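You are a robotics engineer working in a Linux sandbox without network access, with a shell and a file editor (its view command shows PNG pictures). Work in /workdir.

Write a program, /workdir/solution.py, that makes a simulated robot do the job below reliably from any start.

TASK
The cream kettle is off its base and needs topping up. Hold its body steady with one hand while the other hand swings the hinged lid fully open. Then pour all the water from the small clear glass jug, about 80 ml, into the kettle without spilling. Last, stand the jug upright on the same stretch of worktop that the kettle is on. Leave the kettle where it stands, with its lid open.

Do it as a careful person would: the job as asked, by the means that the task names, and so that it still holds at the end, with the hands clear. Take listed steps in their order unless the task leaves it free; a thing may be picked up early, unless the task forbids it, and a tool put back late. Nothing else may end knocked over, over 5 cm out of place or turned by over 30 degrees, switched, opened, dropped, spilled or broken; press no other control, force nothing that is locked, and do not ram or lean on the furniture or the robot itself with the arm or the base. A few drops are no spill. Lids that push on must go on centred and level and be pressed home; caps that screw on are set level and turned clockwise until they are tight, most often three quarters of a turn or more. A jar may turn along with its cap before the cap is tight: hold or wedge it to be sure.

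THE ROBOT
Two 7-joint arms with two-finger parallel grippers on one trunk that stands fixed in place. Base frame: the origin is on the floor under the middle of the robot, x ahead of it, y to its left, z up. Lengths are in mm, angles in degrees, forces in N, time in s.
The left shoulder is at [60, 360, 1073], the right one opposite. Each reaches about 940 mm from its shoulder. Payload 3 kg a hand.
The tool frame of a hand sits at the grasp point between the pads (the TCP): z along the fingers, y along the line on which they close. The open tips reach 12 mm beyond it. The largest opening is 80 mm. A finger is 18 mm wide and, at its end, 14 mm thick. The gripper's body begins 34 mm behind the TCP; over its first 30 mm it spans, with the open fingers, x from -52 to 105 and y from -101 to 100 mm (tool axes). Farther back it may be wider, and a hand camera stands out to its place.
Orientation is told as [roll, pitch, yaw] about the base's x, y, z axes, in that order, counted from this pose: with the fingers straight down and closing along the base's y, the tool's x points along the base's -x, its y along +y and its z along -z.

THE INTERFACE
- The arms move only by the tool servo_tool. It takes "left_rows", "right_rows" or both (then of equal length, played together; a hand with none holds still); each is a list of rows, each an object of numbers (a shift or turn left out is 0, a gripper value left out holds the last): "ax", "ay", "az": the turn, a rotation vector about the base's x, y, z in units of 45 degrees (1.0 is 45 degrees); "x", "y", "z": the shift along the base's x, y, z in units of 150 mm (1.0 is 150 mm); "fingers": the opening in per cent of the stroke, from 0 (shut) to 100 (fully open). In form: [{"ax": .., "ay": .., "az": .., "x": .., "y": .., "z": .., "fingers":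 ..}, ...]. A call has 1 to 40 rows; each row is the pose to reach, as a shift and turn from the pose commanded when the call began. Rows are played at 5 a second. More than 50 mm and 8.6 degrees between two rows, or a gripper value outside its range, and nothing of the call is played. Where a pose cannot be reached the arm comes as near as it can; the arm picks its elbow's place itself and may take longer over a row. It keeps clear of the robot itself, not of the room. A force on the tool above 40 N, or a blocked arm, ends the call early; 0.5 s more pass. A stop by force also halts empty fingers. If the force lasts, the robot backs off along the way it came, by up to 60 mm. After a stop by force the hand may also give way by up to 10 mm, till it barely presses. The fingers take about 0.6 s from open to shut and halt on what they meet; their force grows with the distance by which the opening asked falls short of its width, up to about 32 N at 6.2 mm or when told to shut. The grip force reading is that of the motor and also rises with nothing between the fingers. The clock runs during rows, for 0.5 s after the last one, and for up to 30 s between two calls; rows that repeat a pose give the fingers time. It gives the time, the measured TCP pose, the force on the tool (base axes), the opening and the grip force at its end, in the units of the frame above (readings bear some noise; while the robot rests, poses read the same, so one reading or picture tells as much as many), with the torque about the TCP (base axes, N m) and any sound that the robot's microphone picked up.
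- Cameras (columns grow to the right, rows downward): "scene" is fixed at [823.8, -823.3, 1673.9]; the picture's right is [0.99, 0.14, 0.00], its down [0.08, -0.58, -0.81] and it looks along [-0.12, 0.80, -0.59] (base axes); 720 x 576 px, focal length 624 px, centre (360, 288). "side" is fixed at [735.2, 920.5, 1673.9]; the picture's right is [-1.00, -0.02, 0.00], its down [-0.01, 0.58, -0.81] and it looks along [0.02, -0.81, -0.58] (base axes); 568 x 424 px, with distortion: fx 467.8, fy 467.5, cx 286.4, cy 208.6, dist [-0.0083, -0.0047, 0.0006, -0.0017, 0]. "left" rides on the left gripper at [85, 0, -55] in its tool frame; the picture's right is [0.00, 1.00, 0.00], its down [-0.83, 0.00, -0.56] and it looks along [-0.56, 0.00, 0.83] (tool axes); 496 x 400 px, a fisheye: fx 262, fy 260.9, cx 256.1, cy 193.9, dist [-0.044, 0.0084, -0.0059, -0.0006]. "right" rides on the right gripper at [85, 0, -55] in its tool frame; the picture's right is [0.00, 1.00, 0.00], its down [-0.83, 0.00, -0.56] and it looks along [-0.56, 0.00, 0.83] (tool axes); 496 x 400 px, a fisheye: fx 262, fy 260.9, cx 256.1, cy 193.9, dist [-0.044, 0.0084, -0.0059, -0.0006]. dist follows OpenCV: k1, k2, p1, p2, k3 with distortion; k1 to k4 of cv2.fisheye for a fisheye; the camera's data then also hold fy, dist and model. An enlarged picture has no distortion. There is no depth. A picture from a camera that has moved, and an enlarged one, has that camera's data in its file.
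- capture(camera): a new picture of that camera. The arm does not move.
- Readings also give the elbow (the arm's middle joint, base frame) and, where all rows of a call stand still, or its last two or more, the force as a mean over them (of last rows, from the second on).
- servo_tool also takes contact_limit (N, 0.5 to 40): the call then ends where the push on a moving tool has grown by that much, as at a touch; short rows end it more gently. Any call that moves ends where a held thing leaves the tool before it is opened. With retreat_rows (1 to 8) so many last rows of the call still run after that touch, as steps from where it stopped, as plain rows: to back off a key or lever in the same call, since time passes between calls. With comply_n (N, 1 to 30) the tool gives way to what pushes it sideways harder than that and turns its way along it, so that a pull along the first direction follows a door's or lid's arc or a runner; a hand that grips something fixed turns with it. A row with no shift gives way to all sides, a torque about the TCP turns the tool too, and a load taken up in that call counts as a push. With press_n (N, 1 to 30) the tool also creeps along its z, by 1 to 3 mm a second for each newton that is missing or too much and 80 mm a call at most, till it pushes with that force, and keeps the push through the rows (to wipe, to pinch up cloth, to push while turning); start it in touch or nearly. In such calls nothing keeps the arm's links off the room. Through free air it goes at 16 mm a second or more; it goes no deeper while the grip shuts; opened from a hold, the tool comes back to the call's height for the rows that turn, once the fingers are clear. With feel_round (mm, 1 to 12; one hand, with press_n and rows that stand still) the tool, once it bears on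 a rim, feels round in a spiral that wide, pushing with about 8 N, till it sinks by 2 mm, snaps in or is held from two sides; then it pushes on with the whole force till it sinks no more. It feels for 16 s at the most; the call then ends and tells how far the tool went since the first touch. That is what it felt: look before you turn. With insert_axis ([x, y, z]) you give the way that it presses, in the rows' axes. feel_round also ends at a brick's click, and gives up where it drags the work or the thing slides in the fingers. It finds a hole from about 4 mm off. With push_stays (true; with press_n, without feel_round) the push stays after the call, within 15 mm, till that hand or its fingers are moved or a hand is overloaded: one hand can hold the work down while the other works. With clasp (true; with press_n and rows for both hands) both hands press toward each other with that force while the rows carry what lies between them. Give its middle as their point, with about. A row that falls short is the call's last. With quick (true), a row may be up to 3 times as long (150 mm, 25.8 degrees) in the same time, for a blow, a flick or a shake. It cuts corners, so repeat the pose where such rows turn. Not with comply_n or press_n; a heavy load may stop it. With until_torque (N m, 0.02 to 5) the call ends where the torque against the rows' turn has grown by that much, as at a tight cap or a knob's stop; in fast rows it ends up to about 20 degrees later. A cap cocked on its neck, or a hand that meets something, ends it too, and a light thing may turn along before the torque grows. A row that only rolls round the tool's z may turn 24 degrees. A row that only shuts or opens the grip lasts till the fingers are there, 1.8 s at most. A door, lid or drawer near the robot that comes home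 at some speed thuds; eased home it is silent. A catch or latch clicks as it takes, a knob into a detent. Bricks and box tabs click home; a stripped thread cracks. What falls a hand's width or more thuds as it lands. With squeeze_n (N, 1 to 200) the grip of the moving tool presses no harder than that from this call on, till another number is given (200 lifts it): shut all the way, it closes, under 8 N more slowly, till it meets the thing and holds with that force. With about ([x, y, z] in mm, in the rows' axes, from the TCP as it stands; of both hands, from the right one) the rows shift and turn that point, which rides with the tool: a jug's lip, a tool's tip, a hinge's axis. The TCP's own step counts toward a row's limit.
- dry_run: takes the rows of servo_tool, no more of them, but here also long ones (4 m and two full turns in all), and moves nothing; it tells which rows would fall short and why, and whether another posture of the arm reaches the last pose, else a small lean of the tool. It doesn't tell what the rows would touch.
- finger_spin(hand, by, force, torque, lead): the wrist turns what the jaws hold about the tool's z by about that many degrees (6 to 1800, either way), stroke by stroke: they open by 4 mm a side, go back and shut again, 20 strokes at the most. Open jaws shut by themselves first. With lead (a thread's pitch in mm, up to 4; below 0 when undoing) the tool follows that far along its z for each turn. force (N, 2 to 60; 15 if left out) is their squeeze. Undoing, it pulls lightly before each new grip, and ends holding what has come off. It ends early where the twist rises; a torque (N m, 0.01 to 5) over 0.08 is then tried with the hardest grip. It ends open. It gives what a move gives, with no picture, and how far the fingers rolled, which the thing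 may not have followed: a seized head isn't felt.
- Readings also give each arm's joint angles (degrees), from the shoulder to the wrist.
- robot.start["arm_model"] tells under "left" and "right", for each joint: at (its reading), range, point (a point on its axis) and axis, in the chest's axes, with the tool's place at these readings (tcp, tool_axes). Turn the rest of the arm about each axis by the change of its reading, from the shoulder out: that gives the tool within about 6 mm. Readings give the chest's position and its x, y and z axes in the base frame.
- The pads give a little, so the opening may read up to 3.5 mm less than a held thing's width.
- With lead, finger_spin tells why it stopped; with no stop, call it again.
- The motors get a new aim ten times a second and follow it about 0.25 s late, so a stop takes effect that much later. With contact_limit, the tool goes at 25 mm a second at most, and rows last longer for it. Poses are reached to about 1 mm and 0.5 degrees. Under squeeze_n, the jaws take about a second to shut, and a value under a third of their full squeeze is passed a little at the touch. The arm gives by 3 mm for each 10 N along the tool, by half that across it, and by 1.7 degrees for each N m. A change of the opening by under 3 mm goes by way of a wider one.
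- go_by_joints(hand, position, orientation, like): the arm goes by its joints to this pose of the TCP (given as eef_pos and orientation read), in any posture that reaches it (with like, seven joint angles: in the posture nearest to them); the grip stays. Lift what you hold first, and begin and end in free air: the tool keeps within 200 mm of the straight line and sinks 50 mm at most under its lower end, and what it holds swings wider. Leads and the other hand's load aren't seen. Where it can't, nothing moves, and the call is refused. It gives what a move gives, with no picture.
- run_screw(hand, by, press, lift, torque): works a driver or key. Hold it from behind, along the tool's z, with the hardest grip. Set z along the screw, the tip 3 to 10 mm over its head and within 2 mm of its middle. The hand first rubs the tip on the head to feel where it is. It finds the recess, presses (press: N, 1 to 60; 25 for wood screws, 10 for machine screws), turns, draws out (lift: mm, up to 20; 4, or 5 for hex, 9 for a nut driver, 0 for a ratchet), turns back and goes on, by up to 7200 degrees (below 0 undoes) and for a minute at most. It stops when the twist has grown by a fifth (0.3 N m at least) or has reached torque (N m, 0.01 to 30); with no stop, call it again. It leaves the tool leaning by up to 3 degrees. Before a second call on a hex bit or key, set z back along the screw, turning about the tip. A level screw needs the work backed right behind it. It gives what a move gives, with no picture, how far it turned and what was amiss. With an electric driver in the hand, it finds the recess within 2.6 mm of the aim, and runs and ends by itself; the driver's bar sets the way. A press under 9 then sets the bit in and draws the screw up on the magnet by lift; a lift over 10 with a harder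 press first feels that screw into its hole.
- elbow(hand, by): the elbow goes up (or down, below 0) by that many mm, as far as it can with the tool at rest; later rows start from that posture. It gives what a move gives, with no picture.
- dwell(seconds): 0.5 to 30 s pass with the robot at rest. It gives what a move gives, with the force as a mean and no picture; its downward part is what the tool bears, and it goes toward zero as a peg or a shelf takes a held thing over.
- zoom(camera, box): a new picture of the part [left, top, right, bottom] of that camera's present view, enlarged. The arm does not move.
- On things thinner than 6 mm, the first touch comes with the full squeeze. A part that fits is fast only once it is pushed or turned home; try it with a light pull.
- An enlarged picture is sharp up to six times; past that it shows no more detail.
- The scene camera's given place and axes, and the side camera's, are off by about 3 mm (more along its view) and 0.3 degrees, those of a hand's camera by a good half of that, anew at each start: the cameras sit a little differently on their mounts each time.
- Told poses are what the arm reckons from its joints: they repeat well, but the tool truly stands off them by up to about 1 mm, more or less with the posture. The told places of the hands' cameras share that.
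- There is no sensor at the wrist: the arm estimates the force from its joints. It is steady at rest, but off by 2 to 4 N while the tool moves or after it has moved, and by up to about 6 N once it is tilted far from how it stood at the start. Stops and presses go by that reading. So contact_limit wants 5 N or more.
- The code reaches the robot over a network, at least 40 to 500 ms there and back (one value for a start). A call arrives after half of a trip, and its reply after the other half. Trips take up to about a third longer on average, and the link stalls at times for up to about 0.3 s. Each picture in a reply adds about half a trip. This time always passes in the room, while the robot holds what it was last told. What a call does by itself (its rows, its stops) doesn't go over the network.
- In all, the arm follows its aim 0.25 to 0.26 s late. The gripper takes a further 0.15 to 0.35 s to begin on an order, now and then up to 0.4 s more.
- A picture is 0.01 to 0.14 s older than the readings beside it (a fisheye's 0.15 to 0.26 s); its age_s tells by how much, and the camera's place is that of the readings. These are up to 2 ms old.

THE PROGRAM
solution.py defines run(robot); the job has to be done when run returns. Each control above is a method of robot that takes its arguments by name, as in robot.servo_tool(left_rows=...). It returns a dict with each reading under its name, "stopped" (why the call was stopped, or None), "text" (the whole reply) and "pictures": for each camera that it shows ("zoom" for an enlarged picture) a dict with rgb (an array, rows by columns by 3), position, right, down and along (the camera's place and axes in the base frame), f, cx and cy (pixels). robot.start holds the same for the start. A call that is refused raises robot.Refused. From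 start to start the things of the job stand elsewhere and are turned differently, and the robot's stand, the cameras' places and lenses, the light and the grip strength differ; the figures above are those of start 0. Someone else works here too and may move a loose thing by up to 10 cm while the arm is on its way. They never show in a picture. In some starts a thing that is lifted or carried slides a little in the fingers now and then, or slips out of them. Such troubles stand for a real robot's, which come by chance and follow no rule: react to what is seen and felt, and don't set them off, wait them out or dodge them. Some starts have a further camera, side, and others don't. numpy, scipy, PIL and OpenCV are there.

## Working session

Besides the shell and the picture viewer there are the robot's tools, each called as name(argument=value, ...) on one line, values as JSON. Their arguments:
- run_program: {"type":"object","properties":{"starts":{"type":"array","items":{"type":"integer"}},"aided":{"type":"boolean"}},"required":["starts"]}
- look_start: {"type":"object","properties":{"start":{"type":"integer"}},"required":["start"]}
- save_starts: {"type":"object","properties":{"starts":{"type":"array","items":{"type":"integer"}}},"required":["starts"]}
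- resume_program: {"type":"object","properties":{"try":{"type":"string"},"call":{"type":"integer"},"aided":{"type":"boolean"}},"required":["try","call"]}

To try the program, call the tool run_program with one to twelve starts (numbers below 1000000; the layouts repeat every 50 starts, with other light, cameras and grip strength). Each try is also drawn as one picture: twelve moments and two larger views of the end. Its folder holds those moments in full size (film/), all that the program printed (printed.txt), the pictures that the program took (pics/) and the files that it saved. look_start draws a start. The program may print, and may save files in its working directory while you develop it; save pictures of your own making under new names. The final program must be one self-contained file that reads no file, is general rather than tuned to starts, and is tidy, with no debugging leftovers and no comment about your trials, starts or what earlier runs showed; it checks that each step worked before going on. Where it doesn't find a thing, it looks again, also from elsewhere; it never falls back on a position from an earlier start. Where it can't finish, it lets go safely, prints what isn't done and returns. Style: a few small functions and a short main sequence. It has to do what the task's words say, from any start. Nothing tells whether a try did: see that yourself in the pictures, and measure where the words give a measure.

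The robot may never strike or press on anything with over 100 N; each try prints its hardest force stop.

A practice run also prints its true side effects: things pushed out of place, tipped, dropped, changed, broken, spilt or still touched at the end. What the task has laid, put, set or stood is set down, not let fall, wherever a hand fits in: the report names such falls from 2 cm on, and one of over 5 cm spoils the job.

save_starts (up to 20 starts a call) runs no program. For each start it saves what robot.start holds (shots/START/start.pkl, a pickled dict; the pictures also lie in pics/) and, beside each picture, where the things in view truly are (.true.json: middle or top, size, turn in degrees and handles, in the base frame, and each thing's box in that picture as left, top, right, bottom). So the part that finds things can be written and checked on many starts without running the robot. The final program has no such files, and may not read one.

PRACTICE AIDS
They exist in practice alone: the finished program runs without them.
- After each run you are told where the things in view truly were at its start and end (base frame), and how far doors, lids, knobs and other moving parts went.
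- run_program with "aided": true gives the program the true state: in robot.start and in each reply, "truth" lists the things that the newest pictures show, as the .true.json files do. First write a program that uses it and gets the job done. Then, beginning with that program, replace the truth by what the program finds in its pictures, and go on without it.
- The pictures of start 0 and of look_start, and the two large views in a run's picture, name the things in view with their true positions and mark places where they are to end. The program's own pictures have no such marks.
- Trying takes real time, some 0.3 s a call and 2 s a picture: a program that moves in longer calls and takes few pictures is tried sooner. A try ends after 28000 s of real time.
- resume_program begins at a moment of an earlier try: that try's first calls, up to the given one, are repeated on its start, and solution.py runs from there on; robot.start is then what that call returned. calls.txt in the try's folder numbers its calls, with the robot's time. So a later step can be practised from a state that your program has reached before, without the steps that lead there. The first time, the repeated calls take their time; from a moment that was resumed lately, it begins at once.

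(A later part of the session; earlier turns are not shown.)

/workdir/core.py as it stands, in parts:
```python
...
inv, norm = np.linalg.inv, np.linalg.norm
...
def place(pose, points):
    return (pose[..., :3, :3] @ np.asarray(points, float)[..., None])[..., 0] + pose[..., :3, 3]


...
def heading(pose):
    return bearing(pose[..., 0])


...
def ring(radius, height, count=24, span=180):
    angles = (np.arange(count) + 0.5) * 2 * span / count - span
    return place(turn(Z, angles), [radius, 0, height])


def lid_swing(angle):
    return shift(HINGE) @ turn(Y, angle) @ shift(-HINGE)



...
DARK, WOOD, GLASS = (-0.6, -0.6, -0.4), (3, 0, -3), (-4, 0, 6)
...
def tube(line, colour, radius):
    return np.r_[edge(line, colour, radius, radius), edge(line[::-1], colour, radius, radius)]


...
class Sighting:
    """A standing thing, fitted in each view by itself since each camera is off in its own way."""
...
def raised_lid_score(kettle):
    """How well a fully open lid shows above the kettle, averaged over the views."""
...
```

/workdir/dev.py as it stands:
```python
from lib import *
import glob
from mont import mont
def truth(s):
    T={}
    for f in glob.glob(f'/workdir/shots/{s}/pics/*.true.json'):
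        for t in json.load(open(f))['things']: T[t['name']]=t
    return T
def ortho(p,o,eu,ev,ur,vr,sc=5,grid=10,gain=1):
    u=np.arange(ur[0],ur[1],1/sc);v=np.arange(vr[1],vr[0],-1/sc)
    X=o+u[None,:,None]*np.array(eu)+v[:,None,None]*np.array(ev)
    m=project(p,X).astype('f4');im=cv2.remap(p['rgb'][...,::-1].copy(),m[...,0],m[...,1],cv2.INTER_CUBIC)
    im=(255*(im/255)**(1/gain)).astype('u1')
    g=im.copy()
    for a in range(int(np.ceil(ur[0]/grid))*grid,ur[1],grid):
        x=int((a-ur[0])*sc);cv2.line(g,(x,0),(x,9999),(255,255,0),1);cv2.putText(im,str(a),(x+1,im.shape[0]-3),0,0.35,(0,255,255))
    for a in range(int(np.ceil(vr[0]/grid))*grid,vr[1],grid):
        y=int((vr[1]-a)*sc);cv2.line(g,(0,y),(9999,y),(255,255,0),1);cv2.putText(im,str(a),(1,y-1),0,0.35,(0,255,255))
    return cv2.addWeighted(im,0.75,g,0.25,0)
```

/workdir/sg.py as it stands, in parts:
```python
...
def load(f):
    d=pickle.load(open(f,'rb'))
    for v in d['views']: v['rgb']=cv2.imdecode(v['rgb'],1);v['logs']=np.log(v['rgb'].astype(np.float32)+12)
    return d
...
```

```bash
cd /workdir; cat parts/50_steps.py; cat devrun.py; cat sg.py; cat build.sh ed.py
```

```text
# ---------------------------------------------------------------- the job

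class Kitchen:
    """The arms, the cameras and what was last seen of the things."""

    def __init__(self, robot):
        readings = dict(robot.start)
        self.robot, self.arms = robot, [Arm(robot, side, readings) for side in ("left", "right")]
        self.eyes = Eyes(robot, self.arms)
        self.worktop = self.kettle = self.jug = self.lift_posture = None
        self.fixtures = []
        self.lid_open = self.jug_empty = self.jug_placed = False

    def find(self, views, outline, coarsest, count):
        guesses = scattered(self.worktop @ shift(Y, 40), 300, 430, 180, count)
        return fit(views, outline, guesses, coarsest, coarsest / 3, on_worktop)

    def survey(self):
        views = self.eyes.overview()
        if self.worktop is None:
            found = fit(views, WORKTOP, scattered(standing(550, 0, 0), 500, 850, 100, 6000), 80, 8, on_floor)
            check(sum(match(view, WORKTOP, found[None], 8) for view in views) > 0.6, "the worktop isn't seen")
            self.worktop = found
        self.fixtures = room_solids(self.worktop) + [solid(self.find(views, outline, 21, 2000), 0 * Z, height * Z, radius)
                                                     for outline, radius, height in BYSTANDERS.values()]
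        outline = OPEN_KETTLE if self.lid_open else SHUT_KETTLE
        kettle = Sighting(views, outline, self.find(views, outline, 16, 5000))
        check(kettle.sure, "the kettle isn't seen")
        self.kettle, self.lid_open = kettle, raised_lid_score(kettle) > (0.14 if self.lid_open else 0.24)
        jug = Sighting(views, JUG, self.find(views, JUG, 12, 9000))
        check(jug.sure, "the jug isn't seen standing")
        self.jug = jug
        self.jug_empty = self.jug_empty and not holds_water(self.eyes.inspect_jug(views, jug.pose))
        self.jug_placed = self.jug_empty and on_stretch(self.worktop, jug.pose, 45)

    def measure(self, thing, top):
        """Sharpen a thing's pose by a close look from above."""
        joints, arm = best_plan(
            lambda count: [(*plan, a) for a in self.arms
                           for plan in viewing_plans(a.chain, place(thing.pose, top), self.obstacles(a), count)],
            "no hand can look at the thing from above")
        self.go(arm, joints)
        arm.pause(0.5)
        views = [self.eyes.capture(arm.side)]
        seen = self.eyes.inspect_jug(views, thing.pose) if thing is self.jug else Sighting(views, thing.outline, thing.pose)
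        check(seen.sure, "a closer look doesn't show the thing where it was")
        thing.pose = seen.pose
        self.go(arm, arm.chain.rest)

    def confirm(self, thing, arm, name):
        check(not thing.has_moved(self.eyes.overview(), arm.side), f"the {name} isn't where it was")

    def other_arm(self, arm):
        other = self.arms[arm is self.arms[0]]
        return arm_solids(other.chain, other.joints, other.gap)

    def obstacles(self, arm):
        solids = self.fixtures + self.other_arm(arm)
        if self.kettle:
            solids += kettle_solids(self.kettle.pose) + lid_solids(self.kettle.pose, LID_OPEN * self.lid_open)
        return solids + (jug_solids(self.jug.pose) if self.jug and arm.grasp is None else [])

    def go(self, arm, joints):
        if abs(joints - arm.joints).max() > 8:
            arm.swing(route(arm.chain, arm.joints, joints, self.obstacles(arm), arm.grasp))

    def undone(self):
        steps = (("opening the lid", self.lid_open), ("pouring the water", self.jug_empty),
                 ("standing the jug down", self.jug_placed))
        return [name for name, done in steps if not done]


def best_plan(planner, complaint):
    """The cheapest plan; the search widens while it has found only awkward ones."""
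    plans = []
    for count, enough in ((700, 7), (1500, 11), (1500, 14), (1500, 0)):
        plans = sorted(plans + planner(count), key=lambda plan: plan[0])[:1]
        if plans and plans[0][0] < enough:
            break
    check(plans, complaint)
    return plans[0][1:]


def open_lid(kitchen):
    kitchen.measure(kitchen.kettle, [40, 0, 200])
    kettle, solids = kitchen.kettle.pose, kitchen.fixtures + jug_solids(kitchen.jug.pose)
    hold, swing, holder, opener = best_plan(
        lambda count: [(*plan, a, b) for a, b in (kitchen.arms, kitchen.arms[::-1])
                       for plan in lid_plans(a.chain, b.chain, kettle, solids, count)],
        "the kettle is out of reach for two hands")
    by_spout = (inv(kettle) @ hold.path[-1])[0, 3] < 0
    kitchen.go(holder, hold.joints[0])
    kitchen.confirm(kitchen.kettle, holder, "kettle")
    holder.take(hold.path, *((36, (3, 19)) if by_spout else (PART_GAP, (18, 29))))
    kitchen.go(opener, swing.joints[0])
    opener.take(swing.path[:4], PART_GAP, (19, 27), 13)
    opener.slide(swing.path[4:12], 25, 15)
    check(norm(change(opener.pose, swing.path[11])[0]) < 10 and opener.gap > 10, "the lid didn't follow the hand")
    kitchen.lid_open = True
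    for arm in (opener, holder):
        arm.let_go()
        kitchen.go(arm, arm.chain.rest)


def pour_water(kitchen):
    kitchen.measure(kitchen.kettle, [40, 0, 200])
    kitchen.measure(kitchen.jug, [10, 0, 100])
    kettle, jug = kitchen.kettle.pose, kitchen.jug.pose
    pick, pour, arm = best_plan(
        lambda count: [(*plan, a) for a in kitchen.arms
                       for plan in jug_plans(a.chain, jug, kettle, kitchen.fixtures + kitchen.other_arm(a), count)],
        "the jug is out of reach for a pour")
    kitchen.go(arm, pick.joints[0])
    kitchen.confirm(kitchen.jug, arm, "jug")
    arm.take(pick.path[:4], 80, JUG_GAPS)
    arm.grasp, kitchen.lift_posture = inv(jug) @ pick.path[3], pick.joints[-1]
    check(arm.slide(pick.path[4:], 35) and arm.holds_firmly(), "the jug slipped as it was lifted")
    if not kitchen.jug_empty:
        tip_jug(kitchen, arm, pour)
    stand_jug(kitchen, arm)


def tip_jug(kitchen, arm, pour):
    kitchen.go(arm, pour.joints[0])
    check(arm.holds_firmly(), "the jug slipped as it was carried")
    kitchen.confirm(kitchen.kettle, arm, "kettle")
    try:
        check(arm.slide(pour.path[:7], 60, 20), "the jug couldn't be tipped")
        for pose in pour.path[7:]:
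            check(arm.holds_firmly() and arm.slide(pose, 60, 10), "the pour was cut short")
        kitchen.jug_empty = True
    finally:
        arm.pause(1)
        reached = norm(change(arm.pose, pour.path)[1], axis=1).argmin()
        arm.slide(pour.path[reached::-1])


def stand_jug(kitchen, arm):
    landing, = best_plan(
        lambda count: [(way.cost, way) for way in landing_plans(
            arm.chain, kitchen.worktop, kitchen.jug.pose, arm.grasp, kitchen.lift_posture, kitchen.obstacles(arm), count)],
        "there is no free place for the jug")
    kitchen.go(arm, landing.joints[-1])
    arm.slide([landing.path[-1], landing.path[-2]], 50)
    arm.slide(shift(Z, -1) @ landing.path[3], 15, contact_limit=9)
    check(norm(change(arm.pose, landing.path[3])[0]) < (10 if arm.holds_firmly() else 33),
          "the jug didn't reach the worktop")
    kitchen.jug.pose = landing.path[3] @ inv(arm.grasp)
    arm.let_go()


def clear_hands(kitchen):
    """Stand a held jug down, let go of everything and raise the hands, the upper one first."""
    for arm in sorted(kitchen.arms, key=lambda arm: -arm.pose[2, 3]):
        if arm.grasp is not None and arm.gap > JUG_GAPS[0]:
            stand_jug(kitchen, arm)
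        arm.let_go()
        kitchen.go(arm, arm.chain.rest)


def look_around(kitchen):
    """Survey the worktop, if need be from other places; tells whether everything was found."""
    for lookout in range(len(LOOKOUTS)):
        for arm in kitchen.arms:
            kitchen.go(arm, arm.chain.lookouts[lookout])
        try:
            kitchen.survey()
        except Trouble as trouble:
            print(f"Setback: {trouble}.")
        else:
            clear_hands(kitchen)
            return True
    return False


def run(robot):
    kitchen = Kitchen(robot)
    for tries_left in range(TRIES, -1, -1):
        try:
            clear_hands(kitchen)
            if not (look_around(kitchen) and kitchen.undone() and tries_left):
                break
            (pour_water if kitchen.lid_open else open_lid)(kitchen)
        except (Trouble, robot.Refused) as trouble:
            print(f"Setback: {trouble}.")
    print(f"Not done: {', '.join(kitchen.undone())}." if kitchen.undone() else "Done.")
import sys,time,pickle; sys.path.insert(0,'/workdir')
from core import *
import core, dev, tracer, feas
def f(a): return np.round(np.asarray(a,float),2).tolist()
def pack(V): return [{k:(cv2.imencode('.png',v)[1] if k=='rgb' else v) for k,v in w.items() if k!='logs'} for w in V]
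def instrument(robot,film=True):
    robot=tracer.Tr(robot);log=open('log.txt','w');n=[0];t0=time.time()
    def say(*a): print(robot.n,f'{time.time()-t0:.0f}s',*a,file=log,flush=True)
    sight=core.Sighting.__init__
    def ins(r,views,outline,guess):
        sight(r,views,outline,guess);name='K' if outline is not JUG else 'J';T=None;e=''
        try:
            T=(dev.kettle_truth if name=='K' else dev.jug_truth)(robot.truth);d=inv(T)@r.pose;e=f'err {d[0,3]:.1f} {d[1,3]:.1f} {heading(d):.1f}'
        except KeyError: pass
        lid=robot.truth.get('kettle lid',{}).get('now')
        x=f'lid {raised_lid_score(r):.2f}/{lid}' if name=='K' else f'water {holds_water(r)}'
        n[0]+=1;say(f'#{n[0]}',name,e,f(r.scores),'' if r.sure else 'UNSURE',x)
        pickle.dump(dict(name=name,views=pack(r.views),guess=guess,fits=r.fits,truth=T,lid=lid,empty=K[0].jug_empty),open(f'sight{n[0]:02d}.pkl','wb'))
    core.Sighting.__init__=ins
    hm=core.Sighting.has_moved
    def moved(s,views,hand):
        r=hm(s,views,hand);e='';T=None
        try:
            T=(dev.kettle_truth if s.outline is not JUG else dev.jug_truth)(robot.truth);d=inv(T)@s.pose;e=f'err {d[0,3]:.1f} {d[1,3]:.1f} {heading(d):.1f}'
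        except KeyError: pass
        n[0]+=1;say(f'#{n[0]}','moved?','K' if s.outline is not JUG else 'J',r,e)
        pickle.dump(dict(name='K' if s.outline is not JUG else 'J',views=pack(views),hand=hand,pose=s.pose,fits=s.fits,truth=T),open(f'moved{n[0]:02d}.pkl','wb'))
        return r
    core.Sighting.has_moved=moved
    sv=core.Kitchen.survey
    def survey(k):
        sv(k)
        if not k.lid_open: k.eyes.inspect_jug(k.jug.views,k.jug.pose)
    core.Kitchen.survey=survey
    K=[None];init=core.Kitchen.__init__
    def ini(s,r): init(s,r);K[0]=s
    core.Kitchen.__init__=ini
    bp=core.best_plan
    def best(p,c):
        t=time.time();r=bp(p,c);k=K[0]
        if len(r)==4: say('plan lid',r[2].side,'spout' if (inv(k.kettle.pose)@r[0].path[-1])[0,3]<0 else 'handle',f([r[0].cost,r[1].cost]))
        if len(r)==3:
            g=inv(k.jug.pose)@r[0].path[3];w=r[1]
            say('plan jug',r[2].side,feas.desc(r[0],r[1],k.jug.pose,k.kettle.pose),'aside',round(wrap(np.degrees(np.arctan2(*(w.path[9]@inv(g))[1::-1,2])-np.arctan2(*w.path[0][1::-1,2])))))
        return r
    core.best_plan=best
    ck=core.check
    def chk(c,m):
        if not c: say('TROUBLE',m)
        ck(c,m)
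    core.check=chk
    slide=core.Arm.slide
    def inhand(a,tag):
        k=K[0];J=a.pose@inv(a.grasp)
        if tag=='mid': V=[k.eyes.close_up(k.eyes.view('scene',robot.start['pictures']['scene']),np.r_[place(J,JUG[:,:3]),place(k.kettle.pose,ring(60,196))])]
        else: V=[k.eyes.capture(a.side)]
        j=robot.truth.get('glass jug')
        if j:
            say('held',tag,'off',np.round(j['centre']-place(J,[11.5,0,50])).tolist(),'tilt',j['tilt'],round(lean(J)),'gap',a.gap);n[0]+=1
            if tag!='mid': pickle.dump(dict(tag=tag,side=a.side,views=pack(V),tool=a.pose,grasp=a.grasp,truth=j),open(f'held{n[0]:02d}.pkl','wb'))
    def sl(a,goals,speed=100,spin=30,**o):
        if film and a.grasp is not None and spin==10:
            r=slide(a,goals,speed,spin,**o);t=lean(goals@inv(a.grasp))
            if 90<t<96: inhand(a,'mid')
            if t>120: inhand(a,'end')
            return r
        if film and a.grasp is not None and 'contact_limit' in o: inhand(a,'down')
        return slide(a,goals,speed,spin,**o)
    core.Arm.slide=sl
    return robot
def run(robot):
    core.TRIES=5
    core.run(instrument(robot))
from core import *
import dev,pickle,glob,sys
def load(f):
    d=pickle.load(open(f,'rb'))
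    for v in d['views']: v['rgb']=cv2.imdecode(v['rgb'],1);v['logs']=np.log(v['rgb'].astype(np.float32)+12)
    return d
def draw(v,outline,P,size=400,zoom=0.7):
    c,t,ti,r,d=np.split(outline,[3,6,9,10],1);s=place(inv(P),v['position'])-c;n=unit(np.cross(t,s))
    vis=~behind_kettle(c,s[None])[0] if outline is not JUG else np.ones(len(c),bool)
    a=np.transpose(project(v,place(P,c+r*n)));b=a[a[:,0]>-50] if (a[:,0]>-50).sum()>2 else np.array([[0,0],[400,400]]);m=(b.max(0)+b.min(0))/2;h=min(300,(b.max(0)-b.min(0)).max()*zoom);k=size/2/h
    im=cv2.warpAffine(v['rgb'][...,::-1].copy(),np.array([[k,0,(h-m[0])*k],[0,k,(h-m[1])*k]]),(size,size),flags=cv2.INTER_CUBIC)
    for p in (a[vis]-m+h)*k: cv2.circle(im,tuple(np.round(p).astype(int).tolist()),1,(0,0,255),-1)
    return im
if __name__=='__main__':
    ims=[];L=[]
    for a in sys.argv[1:]:
        r,n=a.split(':');d=load(f'runs/{r}/sight{int(n):02d}.pkl')
        for v,P in zip(d['views'],d['fits']): ims.append(draw(v,SHUT_KETTLE if d['name']=='K' else JUG,P,330));L.append(a+' '+v['camera'])
    dev.mont(ims,'v/a.png',4,labels=L)
#!/bin/bash
cd /workdir; cat parts/[0-9]*.py > core.py; [ "$1" = s ] && cp core.py solution.py; true
def sub(p,*pairs):
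    s=open(p).read()
    for a,b in pairs:
        assert s.count(a)==1,(p,a,s.count(a));s=s.replace(a,b)
    open(p,'w').write(s)
```

```bash
cd /workdir; for s in 53 55 57 62 65 66 67 68; do echo == $s; cat runs/024_start$s/log.txt | cut -c1-150 | head -24; done
```

```text
== 53
6 55s #1 K err -2.2 -1.9 -0.3 [0.49, 0.23, 0.25, 0.43]  lid -0.05/-0.0
6 65s #2 J err -0.2 0.4 -1.7 [0.45, 0.11, 0.25, 0.37]  water False
10 107s #3 J err 0.2 1.7 0.5 [0.69, 0.74, 0.71, 0.62]  water True
13 122s #4 K err 0.7 -0.2 0.3 [0.47]  lid -0.09/-0.0
14 135s plan lid left handle [1.92, 3.37]
20 160s #5 moved? K False err 0.7 -0.2 0.3
40 261s #6 K err -3.6 -1.6 -0.7 [0.42, 0.25, 0.23, 0.43]  lid 0.56/81.9
40 265s #7 J err 0.4 0.2 0.2 [0.45, 0.09, 0.25, 0.37]  water False
44 286s #8 K err -4.4 -0.5 14.4 [0.25] UNSURE lid 0.11/81.9
44 286s TROUBLE a closer look doesn't show the thing where it was
50 317s #9 K err -3.2 -1.7 -0.6 [0.42, 0.25, 0.23, 0.43]  lid 0.56/81.9
50 334s #10 J err 0.4 0.5 0.7 [0.45, 0.09, 0.25, 0.36]  water False
53 355s #11 K err -1.8 -1.0 12.0 [0.26] UNSURE lid 0.16/81.9
53 355s TROUBLE a closer look doesn't show the thing where it was
58 375s #12 K err -3.7 -2.1 -0.2 [0.42, 0.25, 0.22, 0.42]  lid 0.56/81.9
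58 385s #13 J err 0.1 0.1 0.6 [0.45, 0.1, 0.25, 0.37]  water False
62 411s #14 K err -5.0 -0.7 0.7 [0.25] UNSURE lid 0.61/81.9
62 411s TROUBLE a closer look doesn't show the thing where it was
68 438s #15 K err -3.5 -1.8 -5.4 [0.43, 0.27, 0.23, 0.42]  lid 0.49/81.9
68 443s #16 J err 0.0 0.4 -0.7 [0.45, 0.1, 0.26, 0.38]  water False
72 471s #17 K err -3.1 -2.1 15.6 [0.26] UNSURE lid 0.12/81.9
72 471s TROUBLE a closer look doesn't show the thing where it was
78 513s #18 K err -3.3 -1.9 -7.7 [0.42, 0.28, 0.22, 0.43]  lid 0.46/81.9
78 518s #19 J err 0.2 0.1 -0.6 [0.44, 0.09, 0.27, 0.37]  water False
== 55
6 35s #1 K err 0.3 -0.1 0.0 [0.42, 0.43, 0.2, 0.37]  lid 0.09/-0.0
6 40s #2 J err 3.3 0.4 -0.3 [0.46, 0.11, 0.12, 0.17]  water True
10 81s #3 J err -0.0 1.2 0.6 [0.71, 0.55, 0.65, 0.49]  water True
13 93s #4 K err 0.2 0.9 -0.0 [0.3]  lid -0.07/-0.0
14 124s plan lid left spout [3.65, 4.09]
20 152s #5 moved? K False err 0.2 0.9 -0.0
41 252s #6 K err 0.7 -0.5 0.1 [0.49, 0.39, 0.19, 0.23]  lid 0.50/81.8
41 255s #7 J err 3.1 0.5 -0.0 [0.46, 0.13, 0.12, 0.18]  water True
45 275s #8 K err -0.7 1.6 3.2 [0.24] UNSURE lid 0.51/81.8
45 275s TROUBLE a closer look doesn't show the thing where it was
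51 295s #9 K err 0.9 -0.1 -0.1 [0.48, 0.37, 0.18, 0.23]  lid 0.51/81.8
51 298s #10 J err 3.3 0.3 -0.3 [0.46, 0.12, 0.12, 0.18]  water True
55 320s #11 K err -3.5 1.1 -1.1 [0.25] UNSURE lid 0.62/81.8
55 320s TROUBLE a closer look doesn't show the thing where it was
61 353s #12 K err 1.5 -0.9 0.1 [0.48, 0.38, 0.2, 0.22]  lid 0.51/81.8
61 359s #13 J err 3.2 0.3 0.2 [0.46, 0.1, 0.11, 0.18]  water True
65 385s #14 K err -3.8 0.7 -5.3 [0.23] UNSURE lid 0.48/81.8
65 385s TROUBLE a closer look doesn't show the thing where it was
71 425s #15 K err 1.4 -0.7 -0.6 [0.49, 0.37, 0.18, 0.23]  lid 0.42/81.8
71 436s #16 J err 3.5 0.4 -0.1 [0.46, 0.11, 0.13, 0.17]  water True
75 465s #17 K err -3.0 0.6 -7.1 [0.21] UNSURE lid 0.38/81.8
75 465s TROUBLE a closer look doesn't show the thing where it was
81 501s #18 K err 1.2 -0.7 -1.2 [0.48, 0.39, 0.19, 0.23]  lid 0.42/81.8
81 514s #19 J err 3.1 0.3 -0.3 [0.46, 0.12, 0.11, 0.18]  water True
== 57
6 67s #1 K err -2.4 1.4 -0.7 [0.52, 0.31, 0.25, 0.26]  lid -0.03/-0.0
6 79s #2 J err 0.3 -1.3 0.2 [0.38, 0.07, 0.31, 0.16]  water True
10 118s #3 J err -0.2 -0.4 -0.3 [0.59, 0.67, 0.75, 0.65]  water True
13 128s #4 K err 0.5 -0.8 -0.5 [0.42]  lid -0.09/-0.0
14 142s plan lid left handle [2.15, 2.93]
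20 166s #5 moved? K False err 0.5 -0.8 -0.5
41 276s #6 K err -1.9 0.9 -0.2 [0.39, 0.37, 0.24, 0.26]  lid 0.50/81.9
41 290s #7 J err 0.8 -1.6 -0.7 [0.38, 0.07, 0.3, 0.18]  water True
44 311s #8 K err 1.0 -0.9 14.4 [0.29]  lid 0.25/81.9
49 324s #9 J err -0.1 0.7 0.1 [0.64]  water True
50 373s plan jug right 3.6+9.6 a37 az-168 cam- h99 to55 dq76 aside 79
56 406s #10 moved? J False err -0.1 0.7 0.1
68 489s #11 moved? K True err 1.0 -0.9 14.4
68 489s TROUBLE the kettle isn't where it was
74 534s held down off [0.0, -0.0, -0.0] tilt 0 0 gap 62.9
83 572s #13 K err -1.9 0.3 0.1 [0.41, 0.35, 0.26, 0.26]  lid 0.50/81.9
83 577s #14 J err 1.0 -1.2 0.1 [0.39, 0.08, 0.3, 0.18]  water True
86 605s #15 K err -1.6 -2.0 -10.7 [0.28] UNSURE lid 0.26/81.9
86 605s TROUBLE a closer look doesn't show the thing where it was
91 628s #16 K err -1.5 0.5 -0.3 [0.41, 0.35, 0.25, 0.26]  lid 0.50/81.9
91 633s #17 J err 0.7 -1.4 -0.0 [0.4, 0.08, 0.31, 0.18]  water True
95 657s #18 K err -2.5 -1.8 -7.8 [0.28]  lid 0.41/81.9
101 672s #19 J err 0.3 0.4 -0.3 [0.71]  water True
102 694s plan jug right 3.3+8.5 a38 az-164 cam- h92 to-98 dq52 aside -66
== 62
6 64s #1 K err -2.5 0.7 -1.3 [0.23, 0.48, 0.41, 0.48]  lid 0.01/-0.0
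6 78s #2 J err 0.6 -2.3 0.8 [0.64, 0.14, 0.28, 0.47]  water True
10 118s #3 J err 1.1 -0.2 0.2 [0.7, 0.55, 0.64, 0.69]  water True
13 129s #4 K err -1.9 -2.9 1.0 [0.38]  lid -0.06/-0.0
14 146s plan lid left handle [2.21, 2.77]
20 174s #5 moved? K False err -1.9 -2.9 1.0
41 294s #6 K err -1.9 2.0 -3.4 [0.31, 0.51, 0.41, 0.48]  lid 0.30/81.9
41 304s #7 J err 0.2 -2.5 -0.3 [0.49, 0.02, 0.28, 0.47]  water False
45 328s #8 K err -1.2 -1.3 -19.7 [0.28]  lid 0.19/81.9
52 350s #9 J err 0.3 0.6 -0.4 [0.68]  water True
54 395s plan jug left 2.2+8.8 a34 az13 cam- h125 to-63 dq98 aside 30
60 436s #10 moved? J False err 0.3 0.6 -0.4
72 506s #11 moved? K True err -1.2 -1.3 -19.7
72 506s TROUBLE the kettle isn't where it was
78 545s held down off [-0.0, -0.0, 0.0] tilt 0 0 gap 62.9
87 592s #13 K err -2.1 1.8 -3.3 [0.3, 0.51, 0.39, 0.48]  lid 0.31/81.9
87 598s #14 J err 1.7 -1.8 0.2 [0.59, 0.08, 0.26, 0.38]  water False
91 632s #15 K err -1.4 -0.7 1.4 [0.34]  lid 0.68/81.9
97 651s #16 J err -0.3 0.6 -0.1 [0.69]  water True
98 664s plan jug left 1.6+9.0 a7 az6 cam+ h114 to97 dq55 aside -31
104 688s #17 moved? J False err -0.3 0.6 -0.1
116 766s #18 moved? K False err -1.4 -0.7 1.4
121 969s held mid off [0.0, 1.0, 0.0] tilt 93 93 gap 62.3
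125 1214s held end off [0.0, 0.0, 1.0] tilt 124 124 gap 62.3
== 65
6 65s #1 K err -3.6 -0.4 0.0 [0.47, 0.46, 0.23, 0.42]  lid -0.03/-0.0
6 79s #2 J err -0.5 -1.8 -1.3 [0.56, 0.17, 0.19, 0.36]  water True
10 119s #3 J err -0.5 -0.6 -0.7 [0.68, 0.6, 0.59, 0.58]  water True
13 131s #4 K err -2.1 -0.0 0.1 [0.43]  lid -0.00/-0.0
14 138s plan lid left handle [2.27, 4.41]
20 157s #5 moved? K False err -2.1 -0.0 0.1
40 258s #6 K err -3.7 -0.7 -0.3 [0.4, 0.44, 0.21, 0.23]  lid 0.49/81.8
40 269s #7 J err -0.4 -1.8 -1.2 [0.56, 0.18, 0.19, 0.37]  water True
44 290s #8 K err -3.7 0.1 17.7 [0.28]  lid 0.16/81.8
49 303s #9 J err -1.0 1.5 0.2 [0.64]  water True
50 315s plan jug left 1.6+6.7 a8 az29 cam+ h118 to-39 dq31 aside 41
56 338s #10 moved? J False err -1.0 1.5 0.2
68 448s #11 moved? K True err -3.7 0.1 17.7
68 448s TROUBLE the kettle isn't where it was
74 538s held down off [0.0, 0.0, -0.0] tilt 0 0 gap 62.2
83 590s #13 K err -3.7 -0.9 -0.3 [0.4, 0.46, 0.21, 0.23]  lid 0.49/81.8
83 598s #14 J err -0.2 -2.5 -0.9 [0.58, 0.18, 0.17, 0.32]  water True
86 635s #15 K err -3.7 0.1 12.8 [0.33]  lid 0.18/81.8
91 650s #16 J err 0.2 1.1 -0.0 [0.72]  water True
92 664s plan jug right 1.9+5.2 a35 az34 cam- h102 to61 dq64 aside 45
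100 708s #17 moved? J False err 0.2 1.1 -0.0
112 805s #18 moved? K True err -3.7 0.1 12.8
112 805s TROUBLE the kettle isn't where it was
118 879s held down off [-1.0, -0.0, -1.0] tilt 1 0 gap 62.9
== 66
6 61s #1 K err 1.2 -1.9 0.7 [0.39, 0.27, 0.31, 0.2]  lid -0.00/-0.0
6 81s #2 J err 0.1 -0.3 -0.3 [0.58, 0.1, 0.29, 0.52]  water True
10 123s #3 J err 0.3 0.2 -0.9 [0.68, 0.74, 0.63, 0.7]  water True
13 135s #4 K err -2.5 -0.5 0.5 [0.33]  lid -0.09/-0.0
14 149s plan lid left spout [3.03, 3.73]
20 175s #5 moved? K False err -2.5 -0.5 0.5
39 273s #6 K err 1.0 -1.9 -1.3 [0.63, 0.26, 0.32, 0.2]  lid 0.40/81.8
39 278s #7 J err -0.1 -0.4 -0.3 [0.59, 0.11, 0.32, 0.53]  water True
43 303s #8 K err -2.2 -2.0 -15.3 [0.28] UNSURE lid 0.21/81.8
43 303s TROUBLE a closer look doesn't show the thing where it was
49 339s #9 K err 1.5 -1.5 -1.4 [0.62, 0.26, 0.36, 0.2]  lid 0.39/81.8
49 350s #10 J err 0.1 -0.4 -0.8 [0.58, 0.11, 0.3, 0.53]  water True
53 372s #11 K err -4.7 -0.9 -0.2 [0.25] UNSURE lid 0.65/81.8
53 372s TROUBLE a closer look doesn't show the thing where it was
58 410s #12 K err 1.5 -1.6 -1.8 [0.63, 0.26, 0.35, 0.2]  lid 0.39/81.8
58 426s #13 J err 0.2 -0.3 -0.7 [0.59, 0.09, 0.31, 0.52]  water True
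62 456s #14 K err -2.5 -1.6 -7.4 [0.27] UNSURE lid 0.32/81.8
62 456s TROUBLE a closer look doesn't show the thing where it was
68 492s #15 K err 1.1 -1.9 -1.8 [0.63, 0.26, 0.33, 0.21]  lid 0.37/81.8
68 507s #16 J err 0.1 -0.3 -0.8 [0.58, 0.11, 0.31, 0.52]  water True
72 536s #17 K err -2.2 -1.7 -11.2 [0.28] UNSURE lid 0.19/81.8
72 536s TROUBLE a closer look doesn't show the thing where it was
78 557s #18 K err 1.0 -1.9 -1.8 [0.63, 0.26, 0.33, 0.22]  lid 0.37/81.8
78 562s #19 J err 0.0 -0.5 -0.5 [0.58, 0.11, 0.31, 0.53]  water True
== 67
6 62s #1 K err -0.2 1.1 0.3 [0.6, 0.38, 0.42, 0.36]  lid -0.06/-0.0
6 75s #2 J err -2.9 0.2 0.4 [0.26, 0.13, 0.47, 0.6]  water True
10 119s #3 J err -1.7 0.2 0.9 [0.42, 0.68, 0.71, 0.73]  water True
13 133s #4 K err -0.7 -1.9 -0.2 [0.45]  lid 0.06/-0.0
14 146s plan lid right handle [2.22, 3.2]
22 187s #5 moved? K False err -0.7 -1.9 -0.2
44 318s #6 K err 0.0 1.2 0.1 [0.68, 0.38, 0.39, 0.36]  lid 0.24/81.9
44 334s #7 J err -2.4 -0.1 0.1 [0.2, 0.12, 0.48, 0.6]  water True
48 357s #8 K err -3.2 -1.7 -22.1 [0.25] UNSURE lid 0.14/81.9
48 357s TROUBLE a closer look doesn't show the thing where it was
54 390s #9 K err -0.1 1.2 0.0 [0.66, 0.35, 0.39, 0.37]  lid 0.24/81.9
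54 404s #10 J err -2.7 0.0 0.1 [0.23, 0.13, 0.48, 0.6]  water True
58 430s #11 K err -4.7 0.2 -25.7 [0.29]  lid 0.02/81.9
64 449s #12 J err -0.5 0.7 0.2 [0.7]  water True
65 471s plan jug left 4.3+6.1 a5 az24 cam+ h124 to-80 dq54 aside 33
71 512s #13 moved? J False err -0.5 0.7 0.2
83 593s #14 moved? K True err -4.7 0.2 -25.7
83 593s TROUBLE the kettle isn't where it was
89 638s held down off [-1.0, 0.0, -3.0] tilt 1 0 gap 62.6
98 686s #16 K err -0.1 1.7 -0.1 [0.68, 0.36, 0.39, 0.37]  lid 0.25/81.9
98 692s #17 J err -2.3 -0.9 -0.1 [0.12, 0.13, 0.43, 0.62]  water True
102 722s #18 K err -0.9 -0.7 0.1 [0.26] UNSURE lid 0.58/81.9
102 722s TROUBLE a closer look doesn't show the thing where it was
108 747s #19 K err -0.0 1.4 0.1 [0.68, 0.38, 0.39, 0.36]  lid 0.25/81.9
== 68
6 67s #1 K err 0.2 0.5 -0.0 [0.55, 0.29, 0.34, 0.56]  lid -0.10/-0.0
6 78s #2 J err 0.1 1.4 -0.5 [0.47, 0.06, 0.34, 0.07]  water True
10 119s #3 J err 0.6 0.2 -0.9 [0.62, 0.56, 0.74, 0.43]  water True
13 131s #4 K err -0.4 -2.2 0.2 [0.34]  lid 0.00/-0.0
14 145s plan lid right handle [2.52, 2.94]
20 168s #5 moved? K False err -0.4 -2.2 0.2
40 285s #6 K err 0.5 -1.0 0.7 [0.57, 0.27, 0.34, 0.55]  lid 0.35/81.9
40 301s #7 J err 0.3 1.6 -0.5 [0.47, 0.07, 0.36, 0.07]  water True
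44 324s #8 K err -3.5 -1.2 -6.1 [0.24] UNSURE lid 0.40/81.9
44 324s TROUBLE a closer look doesn't show the thing where it was
50 364s #9 K err 0.4 -0.9 0.7 [0.57, 0.28, 0.35, 0.55]  lid 0.35/81.9
50 378s #10 J err 0.1 1.6 -1.0 [0.48, 0.06, 0.34, 0.07]  water True
54 409s #11 K err -3.8 -1.0 0.3 [0.25] UNSURE lid 0.50/81.9
54 409s TROUBLE a closer look doesn't show the thing where it was
60 453s #12 K err 0.4 -0.9 0.6 [0.57, 0.28, 0.34, 0.55]  lid 0.35/81.9
60 466s #13 J err -0.1 1.7 -0.7 [0.47, 0.06, 0.35, 0.07]  water True
64 495s #14 K err -3.2 -0.7 -3.4 [0.23] UNSURE lid 0.50/81.9
64 495s TROUBLE a closer look doesn't show the thing where it was
70 520s #15 K err 0.2 -0.5 0.5 [0.57, 0.28, 0.34, 0.55]  lid 0.36/81.9
70 525s #16 J err -0.3 1.5 -0.4 [0.47, 0.07, 0.34, 0.07]  water True
74 553s #17 K err -3.1 -0.8 -0.2 [0.25] UNSURE lid 0.62/81.9
74 553s TROUBLE a closer look doesn't show the thing where it was
80 582s #18 K err 0.4 -0.9 0.7 [0.57, 0.28, 0.34, 0.55]  lid 0.35/81.9
80 593s #19 J err -0.3 1.8 -0.7 [0.47, 0.06, 0.35, 0.07]  water True
```

```bash
cd /workdir; sed -i "s/SHUT_KETTLE if d\['name'\]=='K' else JUG/(OPEN_KETTLE if d['lid']>40 else SHUT_KETTLE) if d['name']=='K' else JUG/" sg.py; python sg.py 024_start53:8 024_start55:8 024_start57:8 024_start62:8 024_start65:8 024_start66:8 024_start67:8 024_start68:8 024_start67:6; nproc; free -g | head -2
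```

```text
2
               total        used        free      shared  buff/cache   available
Mem:               3           0           3           0           0           3
```

View /workdir/v/a.png

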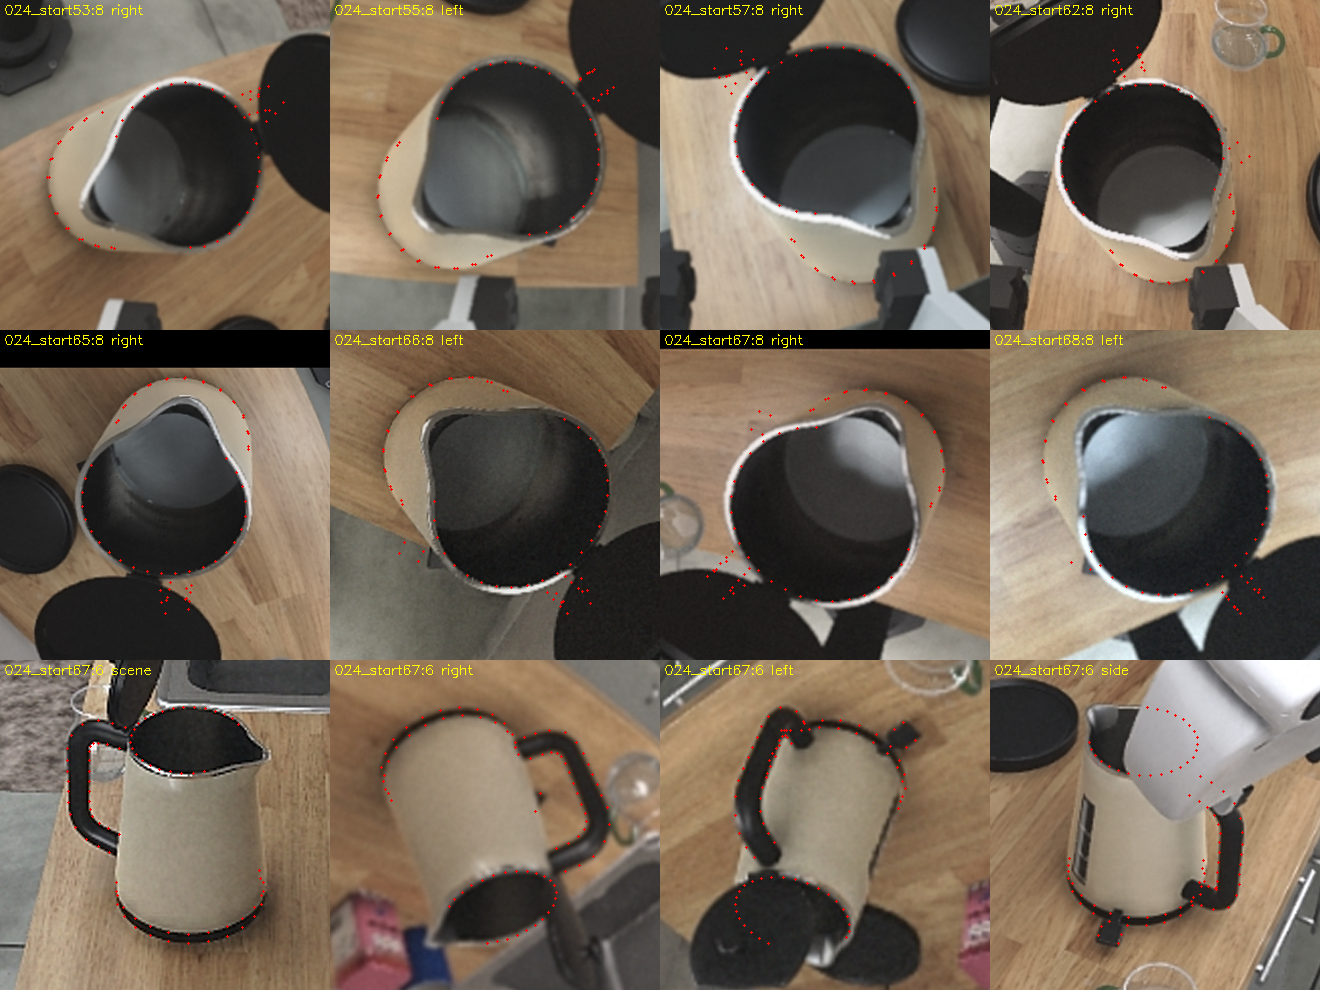

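```bash
cd /workdir; cat > st4.py <<'E'
import core,glob,sys,time
from core import *
from sg import load
def variants():
    base=core.OPEN_KETTLE
    yield 'old',base
    for r,h in ((4,200),):
        line=place(lid_swing(81.8),ring(-(58.5-r),h,20,140))
        yield f'tube{r}',np.r_[base,tube(line,DARK,r)]
V=list(variants())
for f in sorted(glob.glob('runs/024_*/sight0[68].pkl')+glob.glob('runs/024_*/sight1[1].pkl')):
    d=load(f)
    if d['name']!='K' or d['lid']<40: continue
    out=[]
    for n,o in V:
        core.OPEN_KETTLE=o
        s=Sighting(d['views'],o,d['guess']);e=inv(d['truth'])@s.pose
        out.append(f'{n} {e[0,3]:5.1f} {e[1,3]:5.1f} {heading(e):5.1f} {np.round(s.scores,2)} lid {raised_lid_score(s):.2f}')
    print(f[9:],*out,sep=' | ')
E
python st4.py
```

```text
start53/sight06.pkl | old  -3.5  -1.5  -0.7 [0.42 0.25 0.23 0.42] lid 0.56 | tube4  -1.9  -3.1   0.2 [0.34 0.18 0.15 0.34] lid 0.56
start53/sight08.pkl | old  -4.8  -0.7  14.6 [0.25] lid 0.11 | tube4  -3.5  -0.5   0.1 [0.21] lid 0.60
start53/sight11.pkl | old  -1.7  -1.0  12.0 [0.26] lid 0.16 | tube4  -0.7  -0.8   0.7 [0.2] lid 0.66
start55/sight06.pkl | old   0.9  -0.6  -0.7 [0.49 0.39 0.18 0.23] lid 0.43 | tube4   1.2  -0.3   0.3 [0.36 0.29 0.11 0.23] lid 0.53
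start55/sight08.pkl | old  -0.8   1.6   3.0 [0.24] lid 0.52 | tube4   0.1   1.7  -0.4 [0.17] lid 0.64
start55/sight11.pkl | old  -3.3   1.0  -1.1 [0.25] lid 0.62 | tube4  -2.4   1.4   0.1 [0.18] lid 0.63
start57/sight06.pkl | old  -2.0   1.0  -0.3 [0.4  0.37 0.25 0.26] lid 0.50 | tube4  -3.0   0.5   0.4 [0.31 0.24 0.18 0.17] lid 0.50
start57/sight08.pkl | old   0.9  -1.1  14.5 [0.29] lid 0.25 | tube4   1.5  -1.2   0.5 [0.24] lid 0.77
start62/sight06.pkl | old  -1.9   2.1  -3.4 [0.3  0.51 0.4  0.48] lid 0.30 | tube4  -2.2   1.7  -0.1 [0.17 0.35 0.31 0.33] lid 0.38
start62/sight08.pkl | old  -1.0  -0.7  17.4 [0.31] lid 0.20 | tube4  -0.2  -0.8  -0.1 [0.23] lid 0.69
start65/sight06.pkl | old  -4.0  -0.7   1.4 [0.4  0.44 0.21 0.24] lid 0.48 | tube4  -3.3  -1.2  -0.3 [0.28 0.32 0.13 0.23] lid 0.49
start65/sight08.pkl | old  -4.0  -0.3  17.8 [0.28] lid 0.16 | tube4  -2.7  -0.1   0.7 [0.2] lid 0.68
start66/sight06.pkl | old   1.2  -1.7  -1.3 [0.63 0.26 0.32 0.2 ] lid 0.40 | tube4   1.3  -0.9   0.3 [0.45 0.16 0.26 0.19] lid 0.53
start66/sight08.pkl | old  -2.3  -1.9 -15.2 [0.28] lid 0.21 | tube4  -1.8  -1.5   0.3 [0.22] lid 0.66
start66/sight11.pkl | old  -5.0  -0.8  -3.2 [0.25] lid 0.58 | tube4  -3.9  -0.9   0.1 [0.21] lid 0.68
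start67/sight06.pkl | old   0.1   1.1   0.1 [0.67 0.38 0.39 0.36] lid 0.24 | tube4   0.3   1.3   0.1 [0.49 0.23 0.27 0.22] lid 0.25
start67/sight08.pkl | old  -3.5  -1.1  -7.2 [0.25] lid 0.23 | tube4  -1.8  -1.5   0.0 [0.19] lid 0.54
start67/sight11.pkl | old  -4.6   0.3 -25.6 [0.29] lid 0.03 | tube4  -3.6   0.4  -0.8 [0.22] lid 0.58
start68/sight06.pkl | old   0.5  -1.1   0.7 [0.57 0.27 0.34 0.55] lid 0.35 | tube4   0.6  -0.9   0.3 [0.4  0.18 0.24 0.42] lid 0.35
start68/sight08.pkl | old  -3.3  -1.2  -6.2 [0.24] lid 0.40 | tube4  -0.3  -1.1   0.8 [0.19] lid 0.58
start68/sight11.pkl | old  -3.4  -1.1   0.4 [0.24] lid 0.51 | tube4  -0.4  -0.6  -0.2 [0.2] lid 0.55
```

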